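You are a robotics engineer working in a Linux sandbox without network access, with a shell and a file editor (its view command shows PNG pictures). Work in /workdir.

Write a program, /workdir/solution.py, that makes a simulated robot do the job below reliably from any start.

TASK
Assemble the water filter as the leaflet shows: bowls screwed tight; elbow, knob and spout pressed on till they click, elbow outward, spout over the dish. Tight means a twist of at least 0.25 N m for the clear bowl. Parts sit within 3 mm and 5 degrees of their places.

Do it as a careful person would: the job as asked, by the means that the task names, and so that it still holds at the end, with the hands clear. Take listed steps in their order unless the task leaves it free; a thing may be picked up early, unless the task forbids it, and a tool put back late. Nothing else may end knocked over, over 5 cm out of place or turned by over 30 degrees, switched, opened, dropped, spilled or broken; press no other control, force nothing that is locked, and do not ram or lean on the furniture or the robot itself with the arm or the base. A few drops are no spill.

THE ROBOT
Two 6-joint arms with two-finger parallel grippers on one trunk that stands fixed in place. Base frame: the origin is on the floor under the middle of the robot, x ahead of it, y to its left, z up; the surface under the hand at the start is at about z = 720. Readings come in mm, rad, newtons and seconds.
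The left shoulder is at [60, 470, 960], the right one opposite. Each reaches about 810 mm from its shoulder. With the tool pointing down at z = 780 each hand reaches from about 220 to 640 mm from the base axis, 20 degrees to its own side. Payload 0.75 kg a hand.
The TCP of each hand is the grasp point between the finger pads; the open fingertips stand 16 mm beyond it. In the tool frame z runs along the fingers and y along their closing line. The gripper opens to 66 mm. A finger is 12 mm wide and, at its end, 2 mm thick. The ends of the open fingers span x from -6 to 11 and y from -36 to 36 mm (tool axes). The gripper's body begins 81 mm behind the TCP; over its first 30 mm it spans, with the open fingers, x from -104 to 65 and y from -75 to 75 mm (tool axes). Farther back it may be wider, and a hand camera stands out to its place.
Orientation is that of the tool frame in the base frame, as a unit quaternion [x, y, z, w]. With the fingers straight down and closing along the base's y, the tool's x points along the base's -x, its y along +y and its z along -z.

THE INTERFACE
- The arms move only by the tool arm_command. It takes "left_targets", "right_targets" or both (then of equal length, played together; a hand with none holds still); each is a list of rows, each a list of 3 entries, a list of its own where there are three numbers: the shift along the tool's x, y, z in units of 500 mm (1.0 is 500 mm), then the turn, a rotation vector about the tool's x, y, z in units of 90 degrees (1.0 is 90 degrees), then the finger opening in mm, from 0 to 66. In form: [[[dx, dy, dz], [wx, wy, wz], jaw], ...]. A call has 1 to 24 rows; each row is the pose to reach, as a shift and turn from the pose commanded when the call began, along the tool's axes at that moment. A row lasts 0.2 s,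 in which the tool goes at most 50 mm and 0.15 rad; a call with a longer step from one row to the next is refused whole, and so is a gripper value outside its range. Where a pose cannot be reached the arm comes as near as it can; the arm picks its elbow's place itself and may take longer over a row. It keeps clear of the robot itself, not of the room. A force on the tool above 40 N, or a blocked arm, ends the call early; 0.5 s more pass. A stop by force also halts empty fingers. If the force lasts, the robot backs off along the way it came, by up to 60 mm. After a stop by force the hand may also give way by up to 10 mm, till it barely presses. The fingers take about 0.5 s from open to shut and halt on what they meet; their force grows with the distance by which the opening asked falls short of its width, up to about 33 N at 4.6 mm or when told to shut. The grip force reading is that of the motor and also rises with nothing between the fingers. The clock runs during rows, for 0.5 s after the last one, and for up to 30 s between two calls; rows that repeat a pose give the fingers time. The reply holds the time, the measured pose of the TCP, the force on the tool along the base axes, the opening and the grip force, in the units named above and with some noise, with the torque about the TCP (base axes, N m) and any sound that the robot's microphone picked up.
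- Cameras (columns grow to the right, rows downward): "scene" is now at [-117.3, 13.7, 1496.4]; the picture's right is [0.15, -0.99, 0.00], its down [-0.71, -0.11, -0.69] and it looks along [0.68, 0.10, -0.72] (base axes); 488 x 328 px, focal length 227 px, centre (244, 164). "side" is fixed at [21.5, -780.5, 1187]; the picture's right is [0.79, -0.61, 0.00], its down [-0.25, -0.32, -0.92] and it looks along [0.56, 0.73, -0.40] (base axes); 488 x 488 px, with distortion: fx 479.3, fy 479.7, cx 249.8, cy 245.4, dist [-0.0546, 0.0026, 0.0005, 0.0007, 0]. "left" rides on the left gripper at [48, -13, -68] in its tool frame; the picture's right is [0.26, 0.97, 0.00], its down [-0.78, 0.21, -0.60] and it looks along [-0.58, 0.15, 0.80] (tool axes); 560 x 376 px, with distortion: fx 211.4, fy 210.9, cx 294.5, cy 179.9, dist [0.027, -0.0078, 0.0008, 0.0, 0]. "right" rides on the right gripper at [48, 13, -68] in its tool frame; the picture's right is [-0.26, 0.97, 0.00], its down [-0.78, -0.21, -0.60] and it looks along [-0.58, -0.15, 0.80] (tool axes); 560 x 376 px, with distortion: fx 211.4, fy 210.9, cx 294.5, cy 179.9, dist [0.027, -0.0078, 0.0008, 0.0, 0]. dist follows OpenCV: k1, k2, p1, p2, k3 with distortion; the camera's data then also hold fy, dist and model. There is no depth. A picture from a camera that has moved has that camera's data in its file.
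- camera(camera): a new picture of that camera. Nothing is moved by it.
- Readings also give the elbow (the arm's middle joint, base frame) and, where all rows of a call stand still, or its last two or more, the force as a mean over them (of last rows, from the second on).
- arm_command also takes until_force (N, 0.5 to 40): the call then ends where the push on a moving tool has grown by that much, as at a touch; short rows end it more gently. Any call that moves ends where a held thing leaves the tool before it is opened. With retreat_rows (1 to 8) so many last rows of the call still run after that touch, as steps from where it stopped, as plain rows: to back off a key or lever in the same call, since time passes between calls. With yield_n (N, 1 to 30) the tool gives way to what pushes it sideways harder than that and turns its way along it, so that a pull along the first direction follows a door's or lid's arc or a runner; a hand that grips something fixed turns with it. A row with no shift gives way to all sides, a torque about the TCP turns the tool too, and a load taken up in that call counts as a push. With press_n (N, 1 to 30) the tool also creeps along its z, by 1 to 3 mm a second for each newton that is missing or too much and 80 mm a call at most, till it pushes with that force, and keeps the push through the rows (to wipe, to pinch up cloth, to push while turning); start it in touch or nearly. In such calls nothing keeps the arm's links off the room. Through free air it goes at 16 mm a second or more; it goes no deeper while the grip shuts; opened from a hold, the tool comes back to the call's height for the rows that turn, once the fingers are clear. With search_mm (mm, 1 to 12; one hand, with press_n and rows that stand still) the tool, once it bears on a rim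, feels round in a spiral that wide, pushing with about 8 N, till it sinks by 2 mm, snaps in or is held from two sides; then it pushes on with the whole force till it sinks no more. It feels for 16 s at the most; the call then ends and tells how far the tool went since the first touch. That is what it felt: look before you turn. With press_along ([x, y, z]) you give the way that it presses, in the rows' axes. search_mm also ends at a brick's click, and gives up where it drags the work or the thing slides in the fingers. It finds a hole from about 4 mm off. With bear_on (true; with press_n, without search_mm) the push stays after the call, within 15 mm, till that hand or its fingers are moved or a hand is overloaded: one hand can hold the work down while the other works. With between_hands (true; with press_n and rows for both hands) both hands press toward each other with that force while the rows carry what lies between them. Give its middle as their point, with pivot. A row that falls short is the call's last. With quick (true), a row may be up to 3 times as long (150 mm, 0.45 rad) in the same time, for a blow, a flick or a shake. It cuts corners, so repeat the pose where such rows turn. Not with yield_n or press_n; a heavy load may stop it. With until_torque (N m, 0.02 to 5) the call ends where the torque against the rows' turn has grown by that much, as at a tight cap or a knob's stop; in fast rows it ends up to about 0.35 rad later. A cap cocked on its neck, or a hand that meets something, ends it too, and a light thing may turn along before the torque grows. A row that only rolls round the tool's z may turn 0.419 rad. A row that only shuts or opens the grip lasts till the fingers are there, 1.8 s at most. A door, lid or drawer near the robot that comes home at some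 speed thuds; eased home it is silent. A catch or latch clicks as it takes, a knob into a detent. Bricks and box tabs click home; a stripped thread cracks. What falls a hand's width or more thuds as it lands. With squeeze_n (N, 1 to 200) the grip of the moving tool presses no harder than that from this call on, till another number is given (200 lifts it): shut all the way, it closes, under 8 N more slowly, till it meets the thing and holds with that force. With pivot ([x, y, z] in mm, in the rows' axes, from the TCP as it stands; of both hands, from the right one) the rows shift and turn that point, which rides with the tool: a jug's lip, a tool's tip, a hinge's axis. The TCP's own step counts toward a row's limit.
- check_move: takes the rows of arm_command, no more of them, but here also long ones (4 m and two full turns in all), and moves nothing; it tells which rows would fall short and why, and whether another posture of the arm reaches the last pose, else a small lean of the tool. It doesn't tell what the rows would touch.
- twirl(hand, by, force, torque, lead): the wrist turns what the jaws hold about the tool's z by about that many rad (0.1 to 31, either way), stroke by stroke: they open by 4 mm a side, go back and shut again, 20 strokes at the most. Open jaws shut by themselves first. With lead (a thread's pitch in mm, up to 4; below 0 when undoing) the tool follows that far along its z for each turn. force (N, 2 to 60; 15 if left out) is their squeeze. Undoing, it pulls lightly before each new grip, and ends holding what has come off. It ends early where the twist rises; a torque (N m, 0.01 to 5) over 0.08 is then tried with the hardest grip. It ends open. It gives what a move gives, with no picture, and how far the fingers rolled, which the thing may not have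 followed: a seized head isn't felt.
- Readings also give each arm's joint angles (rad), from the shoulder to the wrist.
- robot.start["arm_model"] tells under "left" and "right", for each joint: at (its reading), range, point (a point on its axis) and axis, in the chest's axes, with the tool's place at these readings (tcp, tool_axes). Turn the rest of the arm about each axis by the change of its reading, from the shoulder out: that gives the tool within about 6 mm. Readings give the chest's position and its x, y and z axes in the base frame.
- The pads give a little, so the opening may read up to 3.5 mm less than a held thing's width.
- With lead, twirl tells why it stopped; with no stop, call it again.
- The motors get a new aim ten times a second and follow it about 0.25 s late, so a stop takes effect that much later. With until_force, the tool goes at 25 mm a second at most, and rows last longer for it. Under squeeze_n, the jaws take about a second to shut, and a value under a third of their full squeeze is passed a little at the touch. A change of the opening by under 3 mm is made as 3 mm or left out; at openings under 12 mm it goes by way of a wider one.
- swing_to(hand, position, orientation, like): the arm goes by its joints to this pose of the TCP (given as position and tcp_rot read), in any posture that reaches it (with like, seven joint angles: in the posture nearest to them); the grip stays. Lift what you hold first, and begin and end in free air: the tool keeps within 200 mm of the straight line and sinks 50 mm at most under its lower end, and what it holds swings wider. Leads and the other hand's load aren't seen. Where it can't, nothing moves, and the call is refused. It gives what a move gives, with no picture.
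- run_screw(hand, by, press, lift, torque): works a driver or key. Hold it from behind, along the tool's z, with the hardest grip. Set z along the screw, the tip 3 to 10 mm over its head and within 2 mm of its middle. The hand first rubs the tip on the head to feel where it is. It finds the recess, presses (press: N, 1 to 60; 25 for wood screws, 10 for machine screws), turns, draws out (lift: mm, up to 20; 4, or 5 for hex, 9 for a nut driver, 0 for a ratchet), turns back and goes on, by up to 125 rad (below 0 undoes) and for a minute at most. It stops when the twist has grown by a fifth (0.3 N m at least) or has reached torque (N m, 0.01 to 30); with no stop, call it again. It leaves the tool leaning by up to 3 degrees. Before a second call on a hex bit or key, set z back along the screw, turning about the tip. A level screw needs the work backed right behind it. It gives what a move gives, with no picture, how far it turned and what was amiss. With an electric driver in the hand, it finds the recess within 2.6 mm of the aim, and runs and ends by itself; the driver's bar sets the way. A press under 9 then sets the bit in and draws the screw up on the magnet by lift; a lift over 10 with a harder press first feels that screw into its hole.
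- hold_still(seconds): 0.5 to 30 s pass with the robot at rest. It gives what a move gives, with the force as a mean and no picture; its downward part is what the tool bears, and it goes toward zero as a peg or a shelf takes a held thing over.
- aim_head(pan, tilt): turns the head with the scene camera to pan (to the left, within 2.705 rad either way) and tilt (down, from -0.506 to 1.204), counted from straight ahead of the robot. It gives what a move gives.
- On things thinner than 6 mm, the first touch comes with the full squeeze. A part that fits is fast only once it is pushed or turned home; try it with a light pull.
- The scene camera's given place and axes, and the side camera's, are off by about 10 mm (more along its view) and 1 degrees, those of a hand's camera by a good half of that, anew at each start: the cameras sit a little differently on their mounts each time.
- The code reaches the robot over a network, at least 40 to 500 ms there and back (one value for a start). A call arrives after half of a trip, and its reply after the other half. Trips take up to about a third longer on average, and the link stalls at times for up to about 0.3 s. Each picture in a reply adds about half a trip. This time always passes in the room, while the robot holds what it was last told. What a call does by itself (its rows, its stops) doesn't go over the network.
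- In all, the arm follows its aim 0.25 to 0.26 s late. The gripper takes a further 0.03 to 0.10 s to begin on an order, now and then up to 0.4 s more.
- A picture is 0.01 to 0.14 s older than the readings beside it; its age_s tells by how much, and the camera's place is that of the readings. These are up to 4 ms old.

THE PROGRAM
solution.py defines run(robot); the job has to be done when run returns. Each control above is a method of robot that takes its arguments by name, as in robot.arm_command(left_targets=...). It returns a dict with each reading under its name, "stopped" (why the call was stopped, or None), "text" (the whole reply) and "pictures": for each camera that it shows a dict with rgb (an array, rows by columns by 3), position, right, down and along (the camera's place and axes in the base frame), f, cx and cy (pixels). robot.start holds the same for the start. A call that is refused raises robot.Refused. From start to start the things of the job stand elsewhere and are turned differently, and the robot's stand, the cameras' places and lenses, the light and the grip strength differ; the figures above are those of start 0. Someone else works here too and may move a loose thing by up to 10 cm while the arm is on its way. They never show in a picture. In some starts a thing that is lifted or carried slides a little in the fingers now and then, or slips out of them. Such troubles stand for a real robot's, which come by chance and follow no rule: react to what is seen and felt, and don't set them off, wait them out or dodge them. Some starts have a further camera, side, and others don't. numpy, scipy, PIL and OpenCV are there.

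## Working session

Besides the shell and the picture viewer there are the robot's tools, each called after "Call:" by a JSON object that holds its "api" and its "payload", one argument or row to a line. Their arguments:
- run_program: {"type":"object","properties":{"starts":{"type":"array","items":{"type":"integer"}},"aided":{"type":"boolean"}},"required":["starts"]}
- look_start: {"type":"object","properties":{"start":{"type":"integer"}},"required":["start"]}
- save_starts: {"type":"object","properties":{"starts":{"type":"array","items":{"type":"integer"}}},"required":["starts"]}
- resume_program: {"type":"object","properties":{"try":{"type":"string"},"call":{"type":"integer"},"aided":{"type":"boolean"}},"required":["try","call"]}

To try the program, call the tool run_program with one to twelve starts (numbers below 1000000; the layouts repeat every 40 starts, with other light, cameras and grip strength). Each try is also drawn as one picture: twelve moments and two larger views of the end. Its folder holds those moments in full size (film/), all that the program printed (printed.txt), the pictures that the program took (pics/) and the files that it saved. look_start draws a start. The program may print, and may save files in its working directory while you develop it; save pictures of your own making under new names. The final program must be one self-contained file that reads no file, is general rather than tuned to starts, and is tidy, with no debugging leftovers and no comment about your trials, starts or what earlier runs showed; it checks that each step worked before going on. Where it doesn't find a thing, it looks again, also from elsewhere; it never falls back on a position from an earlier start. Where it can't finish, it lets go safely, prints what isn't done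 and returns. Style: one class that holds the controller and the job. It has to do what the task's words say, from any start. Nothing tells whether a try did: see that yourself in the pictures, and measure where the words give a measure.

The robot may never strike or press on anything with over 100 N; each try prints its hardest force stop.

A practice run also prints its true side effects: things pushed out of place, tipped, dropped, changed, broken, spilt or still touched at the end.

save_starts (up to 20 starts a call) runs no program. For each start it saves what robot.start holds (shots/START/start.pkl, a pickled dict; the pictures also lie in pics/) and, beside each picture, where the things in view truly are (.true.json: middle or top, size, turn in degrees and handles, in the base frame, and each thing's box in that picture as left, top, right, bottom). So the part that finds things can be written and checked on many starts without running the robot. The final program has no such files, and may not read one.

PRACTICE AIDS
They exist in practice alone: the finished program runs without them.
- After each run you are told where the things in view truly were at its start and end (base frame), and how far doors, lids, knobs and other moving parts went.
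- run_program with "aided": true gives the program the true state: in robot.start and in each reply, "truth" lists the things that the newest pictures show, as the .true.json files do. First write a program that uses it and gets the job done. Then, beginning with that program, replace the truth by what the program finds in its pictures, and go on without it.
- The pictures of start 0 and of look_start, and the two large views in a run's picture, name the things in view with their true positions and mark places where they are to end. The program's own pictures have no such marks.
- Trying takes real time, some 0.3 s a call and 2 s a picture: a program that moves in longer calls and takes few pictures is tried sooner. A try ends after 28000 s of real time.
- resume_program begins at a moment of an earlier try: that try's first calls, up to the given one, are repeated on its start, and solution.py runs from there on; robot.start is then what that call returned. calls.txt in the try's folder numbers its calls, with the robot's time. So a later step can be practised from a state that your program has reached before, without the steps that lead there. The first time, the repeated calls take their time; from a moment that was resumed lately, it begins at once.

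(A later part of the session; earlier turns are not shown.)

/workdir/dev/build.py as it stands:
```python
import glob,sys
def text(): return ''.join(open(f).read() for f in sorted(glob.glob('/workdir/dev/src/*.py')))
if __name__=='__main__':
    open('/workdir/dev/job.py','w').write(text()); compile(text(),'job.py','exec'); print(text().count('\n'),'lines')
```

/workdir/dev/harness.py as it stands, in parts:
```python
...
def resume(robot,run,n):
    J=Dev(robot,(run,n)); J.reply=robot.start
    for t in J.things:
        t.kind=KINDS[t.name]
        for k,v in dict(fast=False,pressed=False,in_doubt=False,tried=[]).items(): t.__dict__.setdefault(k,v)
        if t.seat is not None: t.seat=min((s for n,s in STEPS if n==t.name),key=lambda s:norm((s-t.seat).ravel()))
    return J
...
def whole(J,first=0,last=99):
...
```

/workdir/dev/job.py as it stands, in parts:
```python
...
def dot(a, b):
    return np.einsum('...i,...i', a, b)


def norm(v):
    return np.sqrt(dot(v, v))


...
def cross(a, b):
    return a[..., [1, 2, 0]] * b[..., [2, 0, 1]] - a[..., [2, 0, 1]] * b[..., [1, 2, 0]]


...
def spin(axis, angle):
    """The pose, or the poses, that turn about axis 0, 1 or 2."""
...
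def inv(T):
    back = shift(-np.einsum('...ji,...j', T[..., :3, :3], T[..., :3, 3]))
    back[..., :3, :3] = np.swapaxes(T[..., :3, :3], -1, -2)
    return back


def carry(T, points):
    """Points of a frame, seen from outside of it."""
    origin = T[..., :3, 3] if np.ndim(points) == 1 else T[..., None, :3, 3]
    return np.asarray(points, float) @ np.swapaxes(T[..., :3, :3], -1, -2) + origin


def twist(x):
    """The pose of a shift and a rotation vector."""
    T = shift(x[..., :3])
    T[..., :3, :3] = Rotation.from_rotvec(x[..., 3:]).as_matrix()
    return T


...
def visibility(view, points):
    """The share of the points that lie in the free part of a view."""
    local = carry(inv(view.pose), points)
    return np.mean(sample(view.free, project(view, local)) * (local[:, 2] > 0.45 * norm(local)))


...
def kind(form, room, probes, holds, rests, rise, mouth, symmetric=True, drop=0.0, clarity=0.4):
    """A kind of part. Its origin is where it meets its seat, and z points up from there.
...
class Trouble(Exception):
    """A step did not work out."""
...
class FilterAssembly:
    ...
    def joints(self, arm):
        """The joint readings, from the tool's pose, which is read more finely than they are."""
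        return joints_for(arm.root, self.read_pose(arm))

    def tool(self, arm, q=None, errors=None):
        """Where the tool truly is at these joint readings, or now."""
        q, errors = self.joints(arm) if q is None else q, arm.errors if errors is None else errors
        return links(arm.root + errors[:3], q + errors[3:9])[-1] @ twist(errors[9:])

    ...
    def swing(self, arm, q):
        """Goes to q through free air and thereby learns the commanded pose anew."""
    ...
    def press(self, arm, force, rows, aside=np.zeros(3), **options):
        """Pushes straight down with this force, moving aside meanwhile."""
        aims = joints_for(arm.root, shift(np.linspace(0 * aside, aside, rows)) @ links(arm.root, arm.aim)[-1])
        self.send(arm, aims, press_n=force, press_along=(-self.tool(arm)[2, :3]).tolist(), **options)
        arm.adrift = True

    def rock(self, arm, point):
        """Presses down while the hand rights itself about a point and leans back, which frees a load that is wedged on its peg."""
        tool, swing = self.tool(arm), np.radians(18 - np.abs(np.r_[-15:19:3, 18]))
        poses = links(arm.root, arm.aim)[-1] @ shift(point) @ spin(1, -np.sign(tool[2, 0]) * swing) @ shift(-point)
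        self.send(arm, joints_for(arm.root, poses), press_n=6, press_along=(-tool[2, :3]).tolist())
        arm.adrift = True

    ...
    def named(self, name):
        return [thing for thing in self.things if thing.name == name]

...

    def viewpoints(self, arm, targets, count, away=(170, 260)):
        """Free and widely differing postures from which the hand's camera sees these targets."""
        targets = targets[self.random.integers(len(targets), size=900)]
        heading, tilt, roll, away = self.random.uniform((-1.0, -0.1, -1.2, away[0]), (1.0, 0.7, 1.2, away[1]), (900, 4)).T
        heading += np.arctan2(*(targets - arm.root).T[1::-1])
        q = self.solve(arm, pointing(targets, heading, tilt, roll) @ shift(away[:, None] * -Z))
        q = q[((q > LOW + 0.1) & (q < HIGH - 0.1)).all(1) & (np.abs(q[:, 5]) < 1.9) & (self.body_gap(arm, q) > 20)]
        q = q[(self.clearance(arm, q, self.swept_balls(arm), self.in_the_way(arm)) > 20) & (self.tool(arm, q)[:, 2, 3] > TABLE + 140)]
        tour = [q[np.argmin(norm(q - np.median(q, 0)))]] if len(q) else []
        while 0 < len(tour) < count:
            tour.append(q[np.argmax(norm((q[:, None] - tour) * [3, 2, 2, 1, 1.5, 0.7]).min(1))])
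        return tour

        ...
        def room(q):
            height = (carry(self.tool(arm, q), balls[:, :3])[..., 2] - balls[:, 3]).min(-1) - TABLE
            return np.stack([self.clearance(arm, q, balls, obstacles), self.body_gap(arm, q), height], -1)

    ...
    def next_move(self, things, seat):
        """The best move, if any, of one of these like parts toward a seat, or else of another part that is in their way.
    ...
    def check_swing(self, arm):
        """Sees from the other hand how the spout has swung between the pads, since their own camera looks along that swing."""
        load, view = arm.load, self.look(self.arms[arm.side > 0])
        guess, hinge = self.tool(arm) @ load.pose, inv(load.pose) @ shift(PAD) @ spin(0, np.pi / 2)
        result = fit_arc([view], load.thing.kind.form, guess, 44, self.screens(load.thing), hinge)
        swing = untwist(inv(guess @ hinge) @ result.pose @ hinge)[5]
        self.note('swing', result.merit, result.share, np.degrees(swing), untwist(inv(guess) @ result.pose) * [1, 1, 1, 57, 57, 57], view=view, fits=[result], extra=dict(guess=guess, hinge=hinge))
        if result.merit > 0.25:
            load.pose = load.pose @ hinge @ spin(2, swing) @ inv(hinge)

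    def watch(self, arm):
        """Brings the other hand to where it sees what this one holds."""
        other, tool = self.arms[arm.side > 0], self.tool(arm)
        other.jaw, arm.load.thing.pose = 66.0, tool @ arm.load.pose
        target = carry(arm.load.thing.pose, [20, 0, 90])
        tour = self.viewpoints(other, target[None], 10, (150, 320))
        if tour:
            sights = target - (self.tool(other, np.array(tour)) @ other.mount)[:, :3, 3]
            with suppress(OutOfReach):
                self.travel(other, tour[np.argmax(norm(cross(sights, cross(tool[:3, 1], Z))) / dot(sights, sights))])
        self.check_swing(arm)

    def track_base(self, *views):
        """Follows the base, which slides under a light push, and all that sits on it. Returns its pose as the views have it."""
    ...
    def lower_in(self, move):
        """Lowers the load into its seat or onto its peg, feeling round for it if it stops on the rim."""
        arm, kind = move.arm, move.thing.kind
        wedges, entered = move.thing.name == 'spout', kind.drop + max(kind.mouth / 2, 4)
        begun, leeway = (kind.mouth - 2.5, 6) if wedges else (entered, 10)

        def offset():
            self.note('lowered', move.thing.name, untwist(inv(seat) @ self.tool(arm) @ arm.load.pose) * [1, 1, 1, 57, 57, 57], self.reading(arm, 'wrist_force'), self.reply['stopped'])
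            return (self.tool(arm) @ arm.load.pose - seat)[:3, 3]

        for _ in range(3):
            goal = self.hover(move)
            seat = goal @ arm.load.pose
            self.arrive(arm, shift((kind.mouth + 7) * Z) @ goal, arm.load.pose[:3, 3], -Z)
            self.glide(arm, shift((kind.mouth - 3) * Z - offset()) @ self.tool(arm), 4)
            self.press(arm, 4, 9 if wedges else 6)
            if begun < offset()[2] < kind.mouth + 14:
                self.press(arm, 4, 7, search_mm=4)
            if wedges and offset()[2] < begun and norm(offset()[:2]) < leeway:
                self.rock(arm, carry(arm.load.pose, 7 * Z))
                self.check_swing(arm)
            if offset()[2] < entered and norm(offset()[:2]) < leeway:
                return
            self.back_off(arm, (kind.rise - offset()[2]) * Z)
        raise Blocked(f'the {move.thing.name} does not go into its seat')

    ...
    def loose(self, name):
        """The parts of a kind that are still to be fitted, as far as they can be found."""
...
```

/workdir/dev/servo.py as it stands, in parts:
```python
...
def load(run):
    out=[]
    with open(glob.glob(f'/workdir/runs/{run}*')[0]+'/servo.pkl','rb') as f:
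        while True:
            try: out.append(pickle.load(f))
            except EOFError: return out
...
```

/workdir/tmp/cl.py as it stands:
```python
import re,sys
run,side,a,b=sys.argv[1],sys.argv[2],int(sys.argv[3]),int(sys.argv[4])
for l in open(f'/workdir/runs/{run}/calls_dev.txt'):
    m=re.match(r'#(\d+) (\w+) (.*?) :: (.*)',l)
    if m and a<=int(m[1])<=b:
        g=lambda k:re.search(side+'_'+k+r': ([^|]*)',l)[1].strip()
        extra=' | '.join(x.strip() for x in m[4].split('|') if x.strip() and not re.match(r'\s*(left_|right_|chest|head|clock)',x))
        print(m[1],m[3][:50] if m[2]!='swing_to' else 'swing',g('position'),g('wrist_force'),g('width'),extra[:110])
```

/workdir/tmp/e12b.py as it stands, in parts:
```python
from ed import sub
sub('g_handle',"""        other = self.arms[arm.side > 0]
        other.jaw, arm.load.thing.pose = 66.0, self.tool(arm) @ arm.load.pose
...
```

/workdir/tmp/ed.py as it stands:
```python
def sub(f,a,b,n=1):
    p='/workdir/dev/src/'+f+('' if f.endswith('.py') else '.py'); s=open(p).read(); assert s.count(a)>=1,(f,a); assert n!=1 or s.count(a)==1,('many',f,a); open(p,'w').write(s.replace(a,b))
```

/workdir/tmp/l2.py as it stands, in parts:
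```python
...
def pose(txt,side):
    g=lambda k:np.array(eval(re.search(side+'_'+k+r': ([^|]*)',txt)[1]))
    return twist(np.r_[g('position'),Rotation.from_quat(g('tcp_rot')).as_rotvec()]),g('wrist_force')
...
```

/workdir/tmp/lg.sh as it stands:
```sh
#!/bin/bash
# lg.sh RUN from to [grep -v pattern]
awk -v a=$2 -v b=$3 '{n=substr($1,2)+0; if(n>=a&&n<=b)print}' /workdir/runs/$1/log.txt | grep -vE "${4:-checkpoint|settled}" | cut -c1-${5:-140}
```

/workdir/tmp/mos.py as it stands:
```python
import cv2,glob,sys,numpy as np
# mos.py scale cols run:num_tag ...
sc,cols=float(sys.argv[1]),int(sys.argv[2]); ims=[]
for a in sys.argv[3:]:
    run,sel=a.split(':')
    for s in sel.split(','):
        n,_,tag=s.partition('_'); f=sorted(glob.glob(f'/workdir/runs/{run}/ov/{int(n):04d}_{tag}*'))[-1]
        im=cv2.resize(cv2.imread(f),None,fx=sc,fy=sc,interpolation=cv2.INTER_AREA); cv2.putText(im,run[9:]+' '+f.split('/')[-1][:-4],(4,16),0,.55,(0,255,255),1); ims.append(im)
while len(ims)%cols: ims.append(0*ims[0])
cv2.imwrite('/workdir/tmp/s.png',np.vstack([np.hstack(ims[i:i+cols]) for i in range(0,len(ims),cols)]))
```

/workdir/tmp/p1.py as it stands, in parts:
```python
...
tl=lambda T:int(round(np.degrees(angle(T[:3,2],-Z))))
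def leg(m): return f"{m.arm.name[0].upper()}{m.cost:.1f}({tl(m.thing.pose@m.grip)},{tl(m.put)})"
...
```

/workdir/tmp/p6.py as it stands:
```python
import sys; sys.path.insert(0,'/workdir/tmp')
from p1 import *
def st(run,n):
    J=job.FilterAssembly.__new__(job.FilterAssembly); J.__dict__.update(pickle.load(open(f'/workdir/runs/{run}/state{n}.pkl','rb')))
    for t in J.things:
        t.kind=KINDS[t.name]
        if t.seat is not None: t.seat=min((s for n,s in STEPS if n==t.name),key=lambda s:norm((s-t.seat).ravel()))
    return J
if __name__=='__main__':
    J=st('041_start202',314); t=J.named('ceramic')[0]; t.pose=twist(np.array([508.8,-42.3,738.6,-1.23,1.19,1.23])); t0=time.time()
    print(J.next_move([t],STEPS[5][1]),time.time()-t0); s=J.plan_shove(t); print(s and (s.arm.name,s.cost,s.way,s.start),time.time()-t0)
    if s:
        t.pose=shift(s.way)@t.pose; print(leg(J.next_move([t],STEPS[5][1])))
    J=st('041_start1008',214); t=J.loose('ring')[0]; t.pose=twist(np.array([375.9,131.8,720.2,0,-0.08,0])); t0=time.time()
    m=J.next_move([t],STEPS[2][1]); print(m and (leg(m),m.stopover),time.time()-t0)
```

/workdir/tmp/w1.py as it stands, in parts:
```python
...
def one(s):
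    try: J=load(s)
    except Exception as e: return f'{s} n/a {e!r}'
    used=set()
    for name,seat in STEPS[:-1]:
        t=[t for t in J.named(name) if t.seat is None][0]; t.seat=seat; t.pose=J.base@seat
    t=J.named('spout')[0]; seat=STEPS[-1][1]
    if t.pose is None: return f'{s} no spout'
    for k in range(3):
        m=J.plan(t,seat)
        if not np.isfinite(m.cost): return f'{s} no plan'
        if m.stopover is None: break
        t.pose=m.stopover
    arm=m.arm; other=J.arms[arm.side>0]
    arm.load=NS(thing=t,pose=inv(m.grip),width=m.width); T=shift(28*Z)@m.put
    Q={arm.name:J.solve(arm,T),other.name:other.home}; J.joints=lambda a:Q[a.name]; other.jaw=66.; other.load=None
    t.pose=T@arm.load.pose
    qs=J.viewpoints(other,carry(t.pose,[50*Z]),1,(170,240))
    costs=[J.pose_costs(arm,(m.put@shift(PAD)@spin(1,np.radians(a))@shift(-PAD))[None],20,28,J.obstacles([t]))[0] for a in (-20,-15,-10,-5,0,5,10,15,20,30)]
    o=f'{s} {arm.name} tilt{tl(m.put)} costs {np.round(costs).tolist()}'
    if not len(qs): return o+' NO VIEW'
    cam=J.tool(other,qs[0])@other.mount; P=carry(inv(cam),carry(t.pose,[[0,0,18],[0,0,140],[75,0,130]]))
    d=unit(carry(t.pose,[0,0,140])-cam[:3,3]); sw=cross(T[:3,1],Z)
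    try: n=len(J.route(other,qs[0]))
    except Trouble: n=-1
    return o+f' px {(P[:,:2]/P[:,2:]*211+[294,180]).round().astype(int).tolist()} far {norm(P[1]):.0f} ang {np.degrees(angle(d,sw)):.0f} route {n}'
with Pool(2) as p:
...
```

```bash
cd /workdir/tmp && cat > e12c.py <<'E'
from ed import sub
sub('e_find',"def viewpoints(self, arm, targets, count, away=(170, 260)):","def viewpoints(self, arm, targets, count, away=(170, 260), lean=0.7):")
sub('e_find',"(1.0, 0.7, 1.2, away[1])","(1.0, lean, 1.2, away[1])")
sub('g_handle',"""        target = carry(arm.load.thing.pose, [20, 0, 90])
        tour = self.viewpoints(other, target[None], 10, (150, 320))
        if tour:
""","""        target = carry(arm.load.thing.pose, [20, 0, 60])
        tour = self.viewpoints(other, target[None], 12, (190, 380), 1.3)
        if tour:
""")
sub('g_handle',"""dot(sights, sights))])
        self.check_swing(arm)
""","""dot(sights, sights))])
        if not self.check_swing(arm):
            raise Trouble('the spout does not show where it should in the fingers')
""")
sub('g_handle',"""        \"\"\"Sees from the other hand how the spout has swung between the pads, since their own camera looks along that swing.\"\"\"
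""","""        \"\"\"Sees from the other hand how the spout has swung between the pads, since their own camera looks along that swing.

        Tells whether to go on: not if the spout is missing from a clear view, unless new grips have not helped.
        \"\"\"
""")
sub('g_handle',"""        if result.merit > 0.25:
            load.pose = load.pose @ hinge @ spin(2, swing) @ inv(hinge)
""","""        seen = result.merit > 0.28 and result.share > 0.48
        if seen:
            load.pose = load.pose @ hinge @ spin(2, swing) @ inv(hinge)
        return seen or visibility(view, carry(guess, load.thing.kind.room.balls[:, :3])) < 0.7 or len(load.thing.tried) > 4
""")
sub('g_handle',"""        arm, kind = move.arm, move.thing.kind
        wedges, entered = move.thing.name == 'spout', kind.drop + max(kind.mouth / 2, 4)
        begun, leeway = (kind.mouth - 2.5, 6) if wedges else (entered, 10)
""","""        arm, kind, spout = move.arm, move.thing.kind, move.thing.name == 'spout'
        entered = kind.drop + max(kind.mouth / 2, 4)
        under_rim, over_rim = (kind.mouth - 2.5, kind.mouth + 4.5) if spout else (entered, kind.mouth + 14)
""")
sub('g_handle',"""            self.press(arm, 4, 9 if wedges else 6)
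            if begun < offset()[2] < kind.mouth + 14:
                self.press(arm, 4, 7, search_mm=4)
            if wedges and offset()[2] < begun and norm(offset()[:2]) < leeway:
                self.rock(arm, carry(arm.load.pose, 7 * Z))
                self.check_swing(arm)
            if offset()[2] < entered and norm(offset()[:2]) < leeway:
                return
""","""            self.press(arm, 4, 9 if spout else 6)
            if under_rim < offset()[2] < over_rim:
                self.press(arm, 4, 7, search_mm=4)
            if spout and offset()[2] < under_rim and norm(offset()[:2]) < 6:
                self.rock(arm, carry(arm.load.pose, 7 * Z))
            upright = not spout or self.check_swing(arm) and (self.tool(arm) @ arm.load.pose)[2, 2] > 0.96
            if upright and offset()[2] < entered and norm(offset()[:2]) < 10:
                return
""")
E
python3 e12c.py && python3 ../dev/build.py && python3 - <<'E'
s=open('w1.py').read()
s=s.replace("qs=J.viewpoints(other,carry(t.pose,[50*Z]),1,(170,240))","""target=carry(t.pose,[20,0,60]); qs=J.viewpoints(other,target[None],12,(190,380),1.3)
    if qs:
        sights=target-(J.tool(other,np.array(qs))@other.mount)[:,:3,3]; qs=[qs[np.argmax(norm(cross(sights,cross(T[:3,1],Z)))/dot(sights,sights))]]""")
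s=s.replace("o=f'{s} {arm.name} tilt{tl(m.put)} costs {np.round(costs).tolist()}'","o=f'{s} {arm.name} tilt{tl(m.put)}'").replace("route {n}'","route {n} gap {norm(J.tool(other,qs[0])[:3,3]-T[:3,3]):.0f} q {qs[0].round(1)}'")
open('w1.py','w').write(s)
E
python3 w1.py
```

```text
1974 lines
80 right tilt48 px [[301, 56], [240, 84], [298, 64]] far 258 ang 81 route 94 gap 288 q [-1.1  0.6  0.9  0.4  1.2 -1.8]
81 right tilt54 px [[291, 80], [252, 109], [305, 46]] far 229 ang 84 route 96 gap 263 q [-1.   0.7  0.7  0.1  1.5 -1.4]
82 right tilt54 px [[281, 33], [322, 100], [294, 137]] far 251 ang 129 route 98 gap 261 q [-0.9  0.8  0.6 -0.3  1.2  1.5]
83 right tilt54 px [[284, 39], [336, 110], [310, 148]] far 230 ang 130 route 84 gap 235 q [-0.8  0.6  1.  -0.5  1.   1.9]
84 right tilt54 px [[313, 69], [265, 90], [262, 26]] far 340 ang 135 route 100 gap 358 q [-1.1  0.7  0.6  0.   1.1 -1.3]
85 right tilt54 px [[312, 66], [259, 106], [255, 43]] far 304 ang 126 route 108 gap 311 q [-1.3  0.7  0.7  0.5  1.2 -1.6]
86 right tilt48 px [[317, 78], [270, 130], [226, 52]] far 220 ang 136 route 101 gap 237 q [-1.   0.8  0.6 -0.   1.3 -0.7]
87 right tilt54 px [[308, 66], [262, 135], [256, 85]] far 268 ang 111 route 114 gap 260 q [-1.4  0.8  0.7  0.7  1.4 -1.9]
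88 right tilt54 px [[283, 54], [335, 132], [310, 107]] far 255 ang 86 route 110 gap 239 q [-1.2  0.9  0.7  0.8  1.1 -0.2]
89 right tilt48 px [[296, 61], [234, 89], [289, 62]] far 258 ang 77 route 102 gap 288 q [-1.2  0.7  0.7  0.4  1.2 -1.7]
90 right tilt48 px [[283, 57], [276, 140], [353, 125]] far 213 ang 143 route 100 gap 226 q [-1.   0.8  0.6  0.1  1.3 -0.1]
91 right tilt54 px [[283, 36], [338, 103], [294, 147]] far 231 ang 145 route 99 gap 236 q [-0.9  0.8  0.6 -0.3  1.   1.7]
92 right tilt54 px [[311, 73], [299, 148], [254, 89]] far 227 ang 50 route 99 gap 239 q [-1.   0.8  0.6 -0.1  1.3  0.2]
93 right tilt48 px [[281, 43], [350, 114], [314, 139]] far 291 ang 55 route 103 gap 253 q [-1.5  0.6  1.6  1.4  1.1 -1. ]
94 right tilt54 px [[305, 72], [269, 129], [249, 68]] far 280 ang 123 route 96 gap 280 q [-1.3  0.5  1.   0.5  1.2 -1.4]
95 right tilt54 px [[296, 47], [305, 121], [275, 87]] far 306 ang 71 route 84 gap 305 q [-1.2  0.3  1.4  0.4  0.9 -0.3]
96 right tilt54 px [[298, 35], [323, 122], [276, 148]] far 220 ang 136 route 73 gap 234 q [-0.7  0.5  1.1 -0.5  1.2  1.8]
97 right tilt60 px [[304, 53], [325, 124], [246, 116]] far 215 ang 131 route 103 gap 240 q [-1.1  0.8  0.6  0.2  1.4  0.1]
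98 right tilt54 px [[322, 47], [284, 129], [240, 92]] far 302 ang 145 route 101 gap 274 q [-1.3  0.7  1.2  1.1  0.6 -1.7]
99 right tilt48 px [[309, 82], [280, 123], [252, 21]] far 196 ang 65 route 100 gap 230 q [-1.1  0.7  0.7  0.   1.5 -1.3]
100 right tilt54 px [[276, 59], [345, 122], [325, 138]] far 305 ang 71 route 104 gap 241 q [-1.4  0.7  1.4  1.7  0.8 -0.9]
101 right tilt48 px [[320, 53], [279, 146], [237, 91]] far 230 ang 127 route 78 gap 230 q [-1.1  0.3  1.8  0.8  0.4 -1.4]
102 right tilt54 px [[306, 81], [275, 125], [243, 16]] far 184 ang 115 route 99 gap 226 q [-1.1  0.7  0.7  0.1  1.5 -1.3]
103 right tilt54 px [[282, 33], [324, 101], [296, 138]] far 252 ang 130 route 100 gap 261 q [-0.9  0.8  0.6 -0.3  1.2  1.6]
104 right tilt54 px [[298, 63], [336, 138], [264, 139]] far 228 ang 133 route 107 gap 230 q [-1.2  0.8  0.6  0.4  1.3  0. ]
105 right tilt54 px [[304, 60], [247, 87], [296, 50]] far 270 ang 73 route 106 gap 290 q [-1.3  0.7  0.8  0.4  1.2 -1.8]
106 right tilt54 px [[286, 35], [335, 108], [297, 139]] far 270 ang 145 route 92 gap 264 q [-0.7  0.8  0.7 -0.6  1.1  1.9]
107 right tilt48 px [[310, 63], [275, 102], [257, 43]] far 330 ang 53 route 98 gap 347 q [-1.4  0.4  1.   0.4  1.4 -1.6]
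108 right tilt54 px [[336, 58], [262, 117], [243, 80]] far 296 ang 139 route 94 gap 241 q [-0.6  1.   0.9 -1.4  1.1  1. ]
109 right tilt54 px [[302, 43], [280, 140], [262, 127]] far 292 ang 74 route 101 gap 253 q [-1.4  0.6  1.5  1.3  0.9 -1.9]
110 right tilt48 px [[289, 56], [339, 132], [288, 135]] far 262 ang 58 route 97 gap 240 q [-1.3  0.6  1.2  0.9  1.  -0.4]
111 right tilt54 px [[311, 48], [304, 111], [254, 114]] far 282 ang 134 route 89 gap 291 q [-0.8  0.7  0.7 -0.4  1.5  0.9]
112 right tilt54 px [[292, 68], [324, 122], [274, 66]] far 233 ang 96 route 91 gap 248 q [-0.8  0.7  0.7 -0.1  1.4  1.6]
113 right tilt54 px [[272, 40], [346, 110], [313, 137]] far 285 ang 57 route 105 gap 242 q [-1.4  0.8  1.4  1.7  0.8 -0.9]
114 right tilt54 px [[308, 68], [258, 112], [247, 57]] far 332 ang 131 route 101 gap 326 q [-1.3  0.6  1.   0.7  1.  -1.7]
115 right tilt54 px [[288, 47], [328, 122], [299, 157]] far 221 ang 127 route 97 gap 230 q [-0.9  0.8  0.6 -0.4  1.2  1.6]
116 right tilt54 px [[311, 54], [288, 145], [253, 120]] far 286 ang 57 route 88 gap 245 q [-1.2  0.4  1.7  1.5  0.4 -1.8]
117 right tilt54 px [[299, 71], [276, 142], [251, 64]] far 217 ang 112 route 105 gap 234 q [-1.2  0.7  0.7  0.3  1.5 -1.2]
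118 right tilt54 px [[297, 27], [322, 134], [288, 144]] far 237 ang 130 route 96 gap 221 q [-0.8  0.9  0.8 -0.9  1.   1.7]
119 right tilt54 px [[281, 57], [331, 135], [297, 118]] far 258 ang 64 route 112 gap 241 q [-1.4  0.9  0.8  0.8  1.1 -0.2]
```

```bash
cd /workdir/tmp && sed -n 30,60p p1.py; grep -nE "checkpoint|found|move|trouble|gripped|truth" ../runs/048_start229/log.txt | sed -n 20,60p | cut -c1-150
```

```text
            try: m=J.next_move(J.loose(name),seat)
            except Trouble: o+='NONE'; m=NS(cost=np.inf,thing=J.loose(name)[0]); break
            o+=('' if m.thing.name==name else '!'+m.thing.name[:3])+leg(m)
            if m.stopover is None: break
            m.thing.pose=m.stopover
        if k>(name=='bowl') or name=='spout' or m.cost>3.5 or 'NONE' in o: out.append(o)
        m.thing.pose=J.base@seat; m.thing.seat=seat
        if name=='spout' and 'NONE' not in o:
            m.thing.pose=frame((J.base@seat)[:3,3],Z,(m.put@inv(m.grip))[:3,0])
            for k in range(4):
                try: u=J.plan_turn(m.thing)
                except Trouble: out.append('NOTURN'); break
                out.append(f"T{u.arm.name[0]}{u.cost:.1f}({np.degrees(u.yaws[0]):.0f}>{np.degrees(u.yaws[-1]):.0f},{tl(m.thing.pose@u.grip)})"); m.thing.pose=J.base@seat@spin(2,u.yaws[-1])
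                if u.arrives: break
        if name=='bowl':
            try:
                a,S=J.stroke_for(m.thing)
                if len(S)<11 or tl(S[0])>14: out.append(f'[{a.name[0]}{len(S)},{tl(S[0])}]')
            except Trouble: out.append('[NOSCREW]')
    return ' '.join(out)+f' {time.time()-t0:.0f}s'
if __name__=='__main__':
    for o in Pool(2).imap(one,[int(a) for a in sys.argv[1:]] or RUNS): print(o)
44:#93 move ring left 1.76 1.29 12.00 4 True
48:#104 gripped [3.5] [33.1]
59:#125 truth base [475.0, -49.0] -90.0 ring[0, 135, 30] y-116 t0
60:#125 checkpoint step 1
61:#125 move ring left 1.94 20.54 23.20 4 True
65:#133 gripped [2.50] [32.7]
79:#181 found ring 1.07 0.72 [464.7 -3.7 758.0 0.49 0.25 -1.93]
80:#181 move ring left 3.04 41.67 32.10 4 True
84:#188 gripped [0.00] [25.9]
85:#188 trouble the fingers missed the ring
87:#210 found ring 1.13 0.85 [463.3 -12.5 758.0 0.36 0.26 -1.83]
88:#210 move ring right 2.73 40.36 41.47 4 True
92:#217 gripped [3.0] [33.7]
114:#400 move ring left 4.35 19.73 41.47 4 True
116:#404 trouble the ring is not where it was
118:#425 found ring 1.15 0.80 [464.5 -11.6 758.2 0.38 0.28 -1.81]
119:#425 move ring left 8.17 18.22 41.47 4 True
121:#429 trouble the ring is not where it was
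123:#450 found ring 1.19 0.79 [464.4 -11.3 758.5 0.38 0.24 -1.69]
124:#450 move ring right 7.95 31.06 15.57 4 True
128:#462 gripped [0.00] [22.3]
129:#462 trouble the fingers missed the ring
130:#464 trouble the arm cannot go there
132:#483 found ring 0.97 0.73 [465.4 21.2 760.3 -0.43 0.30 1.83]
133:#483 move ring left 3.08 13.64 23.20 4 True
137:#494 gripped [0.00] [25.4]
138:#494 trouble the fingers missed the ring
140:#516 found ring 0.95 0.71 [469.3 17.8 760.4 -0.29 0.52 1.22]
141:#516 move ring left 2.92 47.00 23.20 4 True
145:#523 gripped [0.00] [24.0]
146:#523 trouble the fingers missed the ring
```

```bash
cd /workdir/tmp && cat > w4.py <<'E'
from p6 import *
J=st('048_start229',125)
rings=[t for t in J.named('ring') if t.seat is None]
t=min(rings,key=lambda t:-t.pose[1,3])
for x in ([464.7,-3.7,758.0,0.49,0.25,-1.93],[463.3,-12.5,758.0,0.36,0.26,-1.83],[465.4,21.2,760.3,-0.43,0.30,1.83],[469.3,17.8,760.4,-0.29,0.52,1.22]):
    t.pose=twist(np.array(x)); t0=time.time()
    m=J.next_move(rings,STEPS[1][1]); 
    print(m and (m.thing is t,leg(m),None if m.stopover is None else m.stopover[:3,3].round(),(inv(m.grip)[:3,3]).round(1),carry(t.pose@m.grip,PAD).round()),round(time.time()-t0,1))
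J=st('041_start1008',214); t=J.loose('ring')[0]; t.pose=twist(np.array([375.9,131.8,720.2,0,-0.08,0]))
m=J.next_move([t],STEPS[2][1]); print(m and (leg(m),m.stopover))
E
python3 w4.py; time python3 p1.py 80 81 82 83 84 85 86 87
```

```text
(True, 'L17.0(42,32)', None, array([  3.5, -27. ,  13.7]), array([471.,  17., 774.])) 1.2
(True, 'R19.9(8,16)', array([358.,   5., 734.]), array([  2. , -27. ,  10.4]), array([440.,   0., 762.])) 1.2
(True, 'L17.8(22,32)', None, array([ 3.5, 27. , 13.7]), array([487.,  11., 773.])) 1.2
(True, 'L16.4(47,23)', None, array([ 3.2, 27. , 13.9]), array([447.,  12., 775.])) 1.2
('L15.0(5,1)', array([[ -1.  ,   0.01,  -0.  , 414.84],
       [ -0.01,  -1.  ,  -0.01,  20.11],
       [ -0.  ,  -0.01,   1.  , 732.1 ],
       [  0.  ,   0.  ,   0.  ,   1.  ]]))
80 [520.   1.] [l8,21] [r8,21] elb:R14.6(32,60)R6.0(0,0)L3.1(40,40) spo:R4.0(39,48) Tr0.8(-90>0,30) 27s
81 [426.  49.] elb:R15.2(27,25)L8.1(32,60)L1.0(10,10) spo:R6.1(6,7)R2.2(38,54) Tr0.6(-75>0,10) 32s
82 [431. -96.] EARLY elb:R9.3(33,60) spo:R5.9(9,8)R2.0(38,54) Tr0.3(-30>0,0) 32s
83 [425. -52.] EARLY kno:R5.6(20,20) elb:R11.3(47,45)L0.8(30,30) spo:R6.1(21,22)R2.2(38,54) Tr0.3(-30>0,0) 20s
84 [ 470. -142.] [r11,21] elb:R14.4(15,13)L7.0(47,45)L0.5(10,10) spo:R5.8(6,8)R2.1(38,54) Tr0.4(-45>0,0) 49s
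85 [ 474. -101.] EARLY elb:R16.0(15,13) cer:L4.0(40,40)R0.8(40,40) [l8,14] bow:L7.5(17,8)L4.4(42,50)R1.0(40,40) elb:R9.5(47,45)L0.8(30,30) spo:R3.3(39,54) Tr0.4(-45>0,0) 44s
86 [432. -46.] EARLY elb:R20.8(30,28) elb:R9.9(47,45)L0.9(20,20) spo:R2.3(43,48) Tr0.4(-45>0,0) 16s
87 [425.  -1.] EARLY elb:R14.6(11,10) elb:L8.0(32,60)L0.7(20,20) kno:L7.0(30,30)R1.2(0,0) spo:R5.9(12,7)R2.1(38,54) Tr0.4(-45>0,0) 39s
real	2m22.339s
user	4m18.475s
sys	0m1.096s
```

```bash
cd /workdir/tmp && python3 - <<'E'
from ed import sub
sub('f_plan',"+= 14 * (ring and thing.pose[2, 2] < 0.97)  # A leaning ring dodges a shallow pinch.","+= 20 * (ring and thing.pose[2, 2] < 0.97)  # A leaning ring needs a deep pinch.")
E
python3 ../dev/build.py; python3 w4.py | head -4; sh lg.sh 048_start229 125 182 checkpoint 130; cat > ../solution.py <<'E'
import sys; sys.path.insert(0,'/workdir/dev')
from harness import *
@guarded
def run(robot):
    J=resume(robot,'048_start229',125); J.robot.n=181
    for a in J.arms: a.aim=J.joints(a); a.adrift=True; J.swing(a,a.aim)
    t=min([t for t in J.named('ring') if t.seat is None],key=lambda t:-t.pose[1,3]); t.pose=twist(np.array([464.7,-3.7,758.0,0.49,0.25,-1.93]))
    whole(J,1,3)
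E
```

```text
1974 lines
(True, 'R17.3(27,1)', array([358., -15., 733.]), array([  2.5, -27. ,  10.5]), array([473.,  18., 771.])) 1.3
(True, 'R19.9(8,16)', array([358.,   5., 734.]), array([  2. , -27. ,  10.4]), array([440.,   0., 762.])) 1.3
(True, 'L23.8(22,32)', None, array([ 3.5, 27. , 13.7]), array([487.,  11., 773.])) 1.3
(True, 'L18.2(43,16)', array([358.,   5., 734.]), array([ 3. , 27. , 10.4]), array([447.,   9., 773.])) 1.2
#125 base 0.91 220 [0.23 0.03 -0.71 -0.32 0.32 0.04]
#125 inspect ring 1.00 25 [0.37 0.69 -0.17 0.05 -0.16 -0.00]
#125 truth base [475.0, -49.0] -90.0 ring[0, 135, 30] y-116 t0
#125 move ring left 1.94 20.54 23.20 4 True
#127 close ring 0.97 90 [0.95 -0.44 -2.00 0.12 0.42 -0.02]
#129 close ring 0.91 70 [-0.20 0.53 0.17 0.17 0.89 0.00]
#132 settled 2 [-0.54 -0.17 -1.16 -0.03 0.02 0.12]
#133 gripped [2.50] [32.7]
#135 held ring 0.46 26 [0.16 -0.78 -0.64 0.34 -0.82 -0.11] [2.50]
#137 held ring 0.48 26 [0.40 -1.36 0.95 -5.0 -2.24 -0.11] [2.50]
#137 base 0.86 212 [1.20 0.30 -1.41 -0.10 0.32 -0.01]
#144 settled 5 [0.45 -0.37 1.15 -0.36 0.02 0.03]
#145 hook [-2.32 0.04 -5.1 0.04 -11.9 -0.34] [-2.10 2.00 1.50]
#146 hook [-2.80 -0.28 -5.3 -0.13 -11.9 0.66] [-5.1 7.0 0.70]
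#147 hook [9.8 -0.02 -2.87 -0.03 -7.5 -0.65] [-3.3 4.8 1.40]
#150 raised [1.33 -0.60 22.5] [-0.30 0.60 -2.70]
#153 base 0.81 229 [-0.04 -0.17 -1.04 -0.16 0.30 0.02]
#153 inspect ring 0.32 14 [0.24 0.18 8.4 -18.2 10.1 118.4]
#160 base 0.87 881 [-0.23 0.30 -0.31 -0.04 0.07 0.19]
#160 inspect ring 0.11 15 [-0.25 0.12 7.8 4.4 16.3 -29.6]
#171 base 0.84 978 [-0.15 -0.10 0.88 0.14 0.17 -0.04]
#181 found ring 1.07 0.72 [464.7 -3.7 758.0 0.49 0.25 -1.93]
#181 move ring left 3.04 41.67 32.10 4 True
```

Call:
{"api": "resume_program", "payload": {
  "try": "048_start229",
  "call": 181,
  "aided": true
}}

```text
start 229: the program ran to its end; ended at 491 s after 100 calls; force stops 4, the hardest at 40 N; side effects: none; picture: runs/050_start229/film.png
truly, at the start (base frame, mm): red seal ring middle [363.0, 82.0, 734.0], turned -93.0 degrees; sediment candle middle [566.0, 317.0, 767.0], turned -5.0 degrees; red seal ring middle [361.0, -7.0, 734.0], turned -88.0 degrees; carbon candle middle [336.0, 201.0, 767.0], turned 105.0 degrees; red seal ring middle [361.0, -100.0, 734.0], turned -90.0 degrees; ceramic candle middle [599.0, 31.0, 767.0], turned 113.0 degrees; drip dish middle [590.0, -88.0, 732.0], turned -159.0 degrees; drip grid middle [487.0, -390.0, 727.0], turned 163.0 degrees; clear bowl middle [688.0, 265.0, 748.0], turned -178.0 degrees; clear bowl middle [476.0, 287.0, 748.0], turned -71.0 degrees; clear bowl middle [589.0, 181.0, 769.0], turned -73.0 degrees; blue inlet elbow middle [577.0, -228.0, 729.0], turned 68.0 degrees; green knob middle [292.0, -215.0, 730.0], turned 10.0 degrees; chrome spout middle [643.0, -436.0, 733.0], turned -115.0 degrees; filter base middle [475.0, -48.0, 746.0], turned -90.0 degrees
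truly, at the end (base frame, mm): red seal ring middle [475.0, 84.0, 750.0], turned -116.0 degrees; sediment candle middle [566.0, 317.0, 767.0], turned -5.0 degrees; red seal ring middle [361.0, -7.0, 734.0], turned -88.0 degrees; carbon candle middle [336.0, 201.0, 767.0], turned 105.0 degrees; red seal ring middle [474.0, -4.0, 758.0], turned -36.0 degrees; ceramic candle middle [599.0, 31.0, 767.0], turned 113.0 degrees; drip dish middle [590.0, -88.0, 732.0], turned -159.0 degrees; drip grid middle [487.0, -390.0, 727.0], turned 163.0 degrees; clear bowl middle [688.0, 265.0, 748.0], turned -178.0 degrees; clear bowl middle [476.0, 287.0, 748.0], turned -71.0 degrees; clear bowl middle [589.0, 181.0, 769.0], turned -73.0 degrees; blue inlet elbow middle [577.0, -228.0, 729.0], turned 68.0 degrees; green knob middle [292.0, -215.0, 730.0], turned 10.0 degrees; chrome spout middle [643.0, -436.0, 733.0], turned -115.0 degrees
Mishap: the fingers missed the ring.
Mishap: the ring is not where it was.
Mishap: the fingers missed the ring.
Mishap: stopped in row 5 (left hand): the force on the tool passed its limit at 40 N (the readings are from after the stop); the commanded pose is now the measured one.
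Mishap: stopped in row 6 (left hand): the force on the tool passed its limit at 40 N (the readings are from after the stop); the commanded pose is now the measured one.
Mishap: stopped in row 5 (left hand): the force on the tool passed its limit at 40 N (the readings are from after the stop); the commanded pose is now the measured one.
GAVE UP stopped in row 5 (left hand): the force on the tool passed its limit at 40 N (the readings are from after the stop); the commanded pose is now the measured one
calls 276 real 150s cpu 6s sim 479.5 mem 135
```

```bash
cd /workdir && sh tmp/lg.sh 050_start229 0 999 checkpoint 150; ls runs/050_start229/ov runs/050_start229/film
```

```text
#183 move ring right 17.29 26.73 0.87 4 False
#187 close ring 0.87 76 [-1.03 -0.43 1.59 -1.19 -0.78 1.06]
#189 close ring 0.76 54 [0.16 -0.18 0.00 -0.97 -0.28 -0.18]
#196 settled 5 [-0.88 -1.74 -1.90 0.02 0.65 0.44]
#197 gripped [0.00] [26.2]
#197 trouble the fingers missed the ring
#206 base 0.88 967 [0.07 -2.15 0.36 0.16 0.18 0.23]
#215 found ring 1.41 0.84 [354.7 -1.49 733.1 -0.01 0.00 0.09]
#215 move ring left 1.94 20.54 23.20 4 True
#219 close ring 0.15 14 [-2.44 1.58 -0.67 -0.04 -0.05 -0.00]
#219 trouble the ring is not where it was
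#231 base 0.83 886 [0.03 0.12 0.36 0.21 0.18 -0.08]
#240 found ring 0.83 0.71 [467.6 2.39 756.4 0.44 0.21 -2.29]
#240 move ring right 18.99 31.85 14.44 4 False
#242 close ring 0.88 61 [0.58 -0.08 0.79 1.45 -0.55 -1.45]
#244 close ring 0.97 60 [0.29 0.03 -0.29 -0.68 -0.52 -0.11]
#246 settled 1 [-0.59 0.54 -0.60 -0.03 0.14 0.32]
#247 gripped [6.0] [32.8]
#247 trouble the fingers missed the ring
#256 base 0.89 967 [0.55 0.57 0.59 0.04 0.02 0.17]
#266 found ring 0.75 0.53 [470.2 1.32 756.2 -0.54 0.08 3.0]
#266 move ring left 22.98 7.27 23.20 4 True
#269 close ring 0.80 35 [3.1 -1.15 -0.05 -10.3 -3.8 10.5]
#271 close ring 0.66 25 [-2.32 2.13 0.44 -3.6 -0.21 -0.46]
#272 trouble stopped in row 5 (left hand): the force on the tool passed its limit at 40 N (the readings are from after the stop); the commanded pose i
#274 trouble stopped in row 6 (left hand): the force on the tool passed its limit at 40 N (the readings are from after the stop); the commanded pose i
#276 trouble stopped in row 5 (left hand): the force on the tool passed its limit at 40 N (the readings are from after the stop); the commanded pose i
runs/050_start229/film:
00_0s.png
01_27s.png
02_48s.png
03_67s.png
04_91s.png
05_116s.png
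06_173s.png
07_216s.png
08_272s.png
09_319s.png
10_402s.png
11_491s.png

runs/050_start229/ov:
0187_close.jpg
0189_close.jpg
0206_base.jpg
0219_close.jpg
0231_base.jpg
0242_close.jpg
0244_close.jpg
0256_base.jpg
0269_close.jpg
0271_close.jpg
```

View /workdir/runs/050_start229/film.png

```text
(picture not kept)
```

```bash
cd /workdir && python3 tmp/mos.py 0.55 3 050_start229:187_close,189_close,242_close,244_close,269_close,271_close; python3 tmp/cl.py 050_start229 left 267 281 | cut -c1-220
```

```text
267 {'left_targets': 24} [447.8, 26.4, 931.4] [-4.5, 4.6, -1.2] 15.4 left joints allow a turn about the tool's z of: [1.571, -4.363]
268 {'left_targets': 9} [467.5, 22.3, 834.1] [-4.7, 5.1, 0.1] 15.4 left joints allow a turn about the tool's z of: [0.698, -5.236]
270 {'left_targets': 5} [458.7, 13.4, 802.5] [-4.9, 6.8, 0.3] 15.4 left joints allow a turn about the tool's z of: [1.047, -5.061]
272 {'left_targets': 6} [470.8, -0.2, 877.2] [-2.9, 2.7, 0.8] 15.4 left joints allow a turn about the tool's z of: [1.047, -5.061] | stops so far: 1, the hardest at 40 N | stopp
273 {'left_targets': 1} [471.0, -2.1, 873.5] [3.6, -4.0, 1.2] 27.4 left joints allow a turn about the tool's z of: [1.047, -5.061] | stops so far: 1, the hardest at 40 N
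274 {'left_targets': 6} [460.4, 9.9, 907.7] [-4.5, 4.0, -2.4] 27.4 left joints allow a turn about the tool's z of: [1.047, -5.061] | stops so far: 2, the hardest at 40 N | stopp
275 {'left_targets': 1} [462.7, 8.3, 902.8] [8.0, -6.7, 1.8] 38.4 left joints allow a turn about the tool's z of: [1.047, -5.061] | stops so far: 2, the hardest at 40 N
276 {'left_targets': 6} [445.4, 27.1, 899.2] [-5.0, 4.4, -2.5] 38.4 left joints allow a turn about the tool's z of: [1.047, -5.061] | stops so far: 3, the hardest at 40 N | stopp
277 {'left_targets': 1} [448.7, 24.3, 906.2] [4.6, -4.6, 1.0] 49.5 left joints allow a turn about the tool's z of: [1.047, -5.061] | stops so far: 3, the hardest at 40 N
278 {'left_targets': 6} [429.4, 44.3, 908.1] [-3.8, 3.9, -2.4] 49.5 left joints allow a turn about the tool's z of: [1.047, -5.061] | stops so far: 4, the hardest at 40 N | stopp
279 {'left_targets': 24} [425.0, 456.2, 1022.1] [4.2, -0.3, 1.1] 49.5 left joints allow a turn about the tool's z of: [2.618, -3.316] | stops so far: 4, the hardest at 40 N
280 {'left_targets': 6} [357.0, 516.7, 1009.7] [2.1, 0.7, 0.3] 49.5 left joints allow a turn about the tool's z of: [2.967, -2.967] | stops so far: 4, the hardest at 40 N
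281 {'right_targets': 1} [356.8, 516.6, 1009.6] [2.4, -0.8, 0.3] 49.5 right joints allow a turn about the tool's z of: [2.967, -2.967] | stops so far: 4, the hardest at 40 N
```

View /workdir/tmp/s.png

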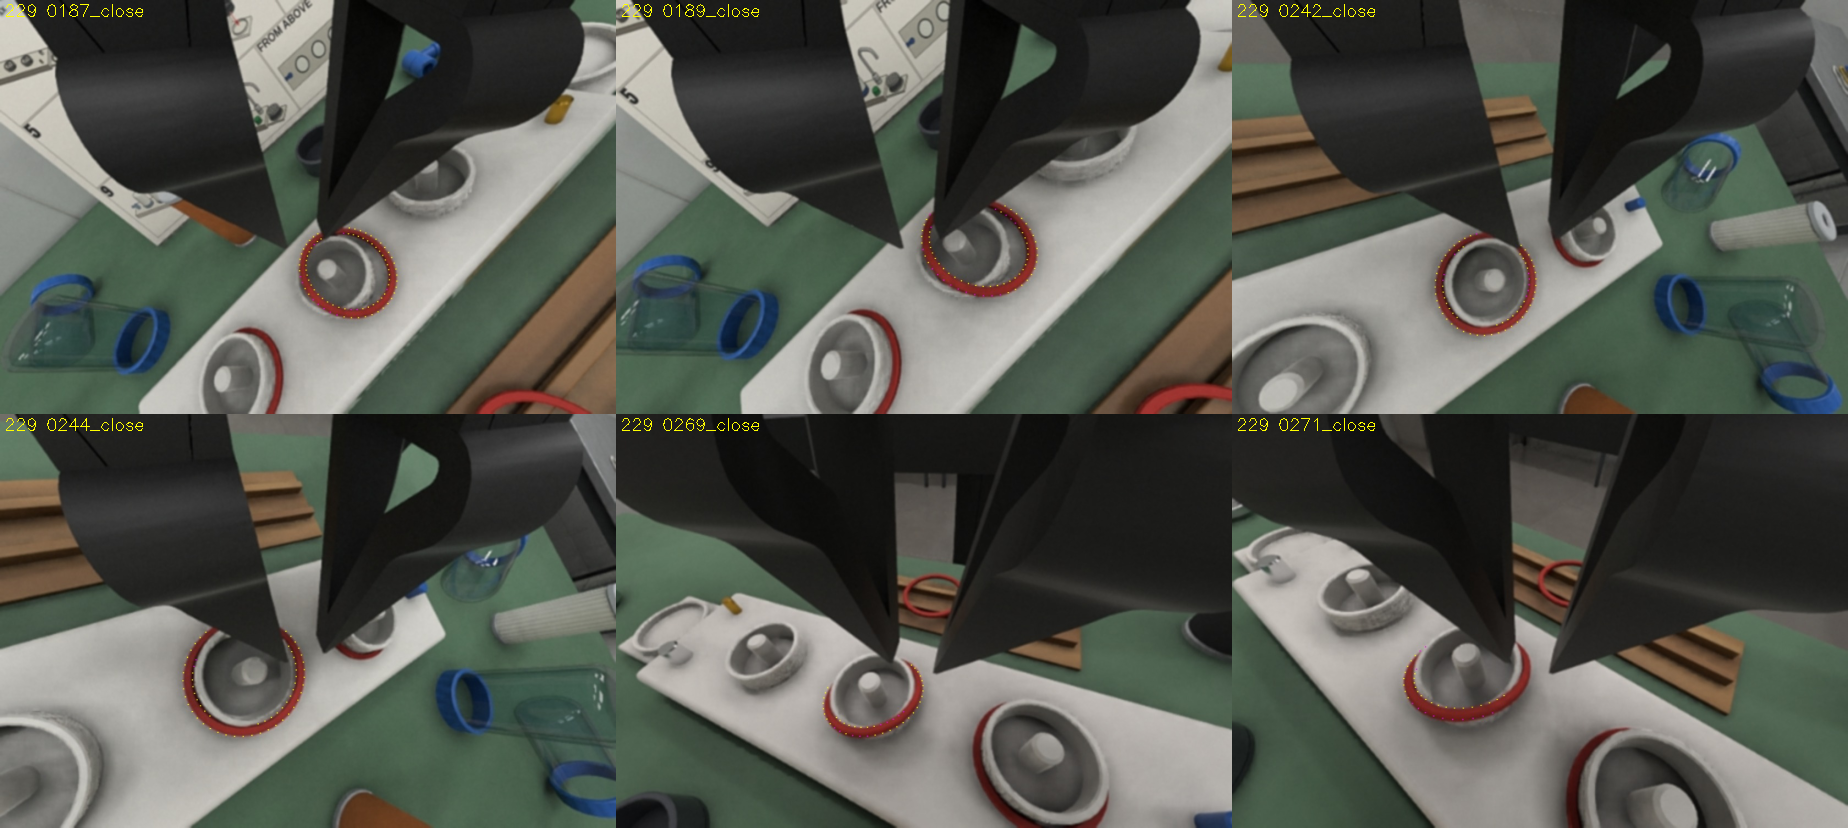

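```bash
cd /workdir && grep -E "^#(268|270|272|273|274|275|276) " runs/050_start229/calls_dev.txt | cut -c1-900 | sed 's/right_[a-z_ ]*: [^|]*|//g'
```

```text
#268 arm_command {'left_targets': 9} :: clock: 469.4 | left_position: [467.5, 22.3, 834.1] | left_tcp_rot: [0.99, 0.062, -0.018, 0.129] | left_wrist_force: [-4.7, 5.1, 0.1] | left_moment: [0.01, -0.03, 0.04] | left_width: 15.4 | left_grasp_force: 0.1 | left_joint angles: [0.768, 0.941, 0.0, 0.838, 0.213, 1.201, -2.311] | left_elbow: [259.9, 277.0, 1089.0] |         left joints allow a turn about the tool's z of: [0.698, -5.236] | chest position: [0.1, 0.1, 959.9] | chest axes: [[1.0, 0.0, 0.0], [0.0, 1.0, 0.0], [0.0, 0.0, 1.0]] | head pan, tilt: [-0.073, 0.916] | 
#270 arm_command {'left_targets': 5} :: clock: 471.5 | left_position: [458.7, 13.4, 802.5] | left_tcp_rot: [0.982, 0.171, -0.049, 0.068] | left_wrist_force: [-4.9, 6.8, 0.3] | left_moment: [-0.03, 0.0, -0.05] | left_width: 15.4 | left_grasp_force: 0.2 | left_joint angles: [0.801, 1.124, 0.0, 0.571, 0.161, 1.395, -2.019] | left_elbow: [266.0, 257.0, 1036.2] |         left joints allow a turn about the tool's z of: [1.047, -5.061] | chest position: [0.1, 0.1, 959.9] | chest axes: [[1.0, 0.0, 0.0], [0.0, 1.0, 0.0], [0.0, 0.0, 1.0]] | head pan, tilt: [-0.073, 0.916] | 
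#272 arm_command {'left_targets': 6} :: clock: 473.5 | left_position: [470.8, -0.2, 877.2] | left_tcp_rot: [0.98, 0.167, -0.01, 0.107] | left_wrist_force: [-2.9, 2.7, 0.8] | left_moment: [0.01, 0.05, 0.03] | left_width: 15.4 | left_grasp_force: 0.0 | left_joint angles: [0.81, 1.068, 0.0, 0.435, 0.136, 1.473, -1.998] | left_elbow: [261.0, 259.1, 1051.9] |         left joints allow a turn about the tool's z of: [1.047, -5.061] | chest position: [0.1, 0.1, 959.9] | chest axes: [[1.0, 0.0, 0.0], [0.0, 1.0, 0.0], [0.0, 0.0, 1.0]] | head pan, tilt: [-0.073, 0.916] | stops so far: 1, the hard
#273 arm_command {'left_targets': 1} :: clock: 474.6 | left_position: [471.0, -2.1, 873.5] | left_tcp_rot: [0.98, 0.167, -0.012, 0.11] | left_wrist_force: [3.6, -4.0, 1.2] | left_mean force: [0.72, -0.78, 0.32] | left_moment: [0.04, 0.01, 0.01] | left_width: 27.4 | left_grasp_force: 0.0 | left_joint angles: [0.81, 1.075, 0.0, 0.435, 0.141, 1.461, -1.998] | left_elbow: [262.0, 258.0, 1050.0] |          left joints allow a turn about the tool's z of: [1.047, -5.061] | chest position: [0.1, 0.1, 959.9] | chest axes: [[1.0, 0.0, 0.0], [0.0, 1.0, 0.0], [0
#274 arm_command {'left_targets': 6} :: clock: 476.5 | left_position: [460.4, 9.9, 907.7] | left_tcp_rot: [0.983, 0.159, -0.023, 0.091] | left_wrist_force: [-4.5, 4.0, -2.4] | left_moment: [0.03, 0.04, 0.03] | left_width: 27.4 | left_grasp_force: 0.1 | left_joint angles: [0.81, 1.019, 0.0, 0.428, 0.14, 1.569, -2.004] | left_elbow: [257.9, 263.1, 1067.1] |         left joints allow a turn about the tool's z of: [1.047, -5.061] | chest position: [0.1, 0.1, 959.9] | chest axes: [[1.0, 0.0, 0.0], [0.0, 1.0, 0.0], [0.0, 0.0, 1.0]] | head pan, tilt: [-0.073, 0.916] | stops so far: 2, the hardes
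#275 arm_command {'left_targets': 1} :: clock: 477.6 | left_position: [462.7, 8.3, 902.8] | left_tcp_rot: [0.982, 0.16, -0.019, 0.094] | left_wrist_force: [8.0, -6.7, 1.8] | left_mean force: [6.06, -6.05, -0.08] | left_moment: [0.02, 0.05, 0.03] | left_width: 38.4 | left_grasp_force: 0.0 | left_joint angles: [0.81, 1.025, 0.0, 0.435, 0.136, 1.548, -2.002] | left_elbow: [257.9, 262.0, 1065.1] |          left joints allow a turn about the tool's z of: [1.047, -5.061] | chest position: [0.1, 0.1, 959.9] | chest axes: [[1.0, 0.0, 0.0], [0.0, 1.0, 0.0],
#276 arm_command {'left_targets': 6} :: clock: 479.5 | left_position: [445.4, 27.1, 899.2] | left_tcp_rot: [0.985, 0.156, -0.054, 0.039] | left_wrist_force: [-5.0, 4.4, -2.5] | left_moment: [0.04, 0.02, 0.07] | left_width: 38.4 | left_grasp_force: 0.0 | left_joint angles: [0.81, 1.03, 0.0, 0.429, 0.134, 1.677, -2.004] | left_elbow: [259.1, 261.9, 1064.1] |         left joints allow a turn about the tool's z of: [1.047, -5.061] | chest position: [0.1, 0.1, 959.9] | chest axes: [[1.0, 0.0, 0.0], [0.0, 1.0, 0.0], [0.0, 0.0, 1.0]] | head pan, tilt: [-0.073, 0.916] | stops so far: 3, the ha
```

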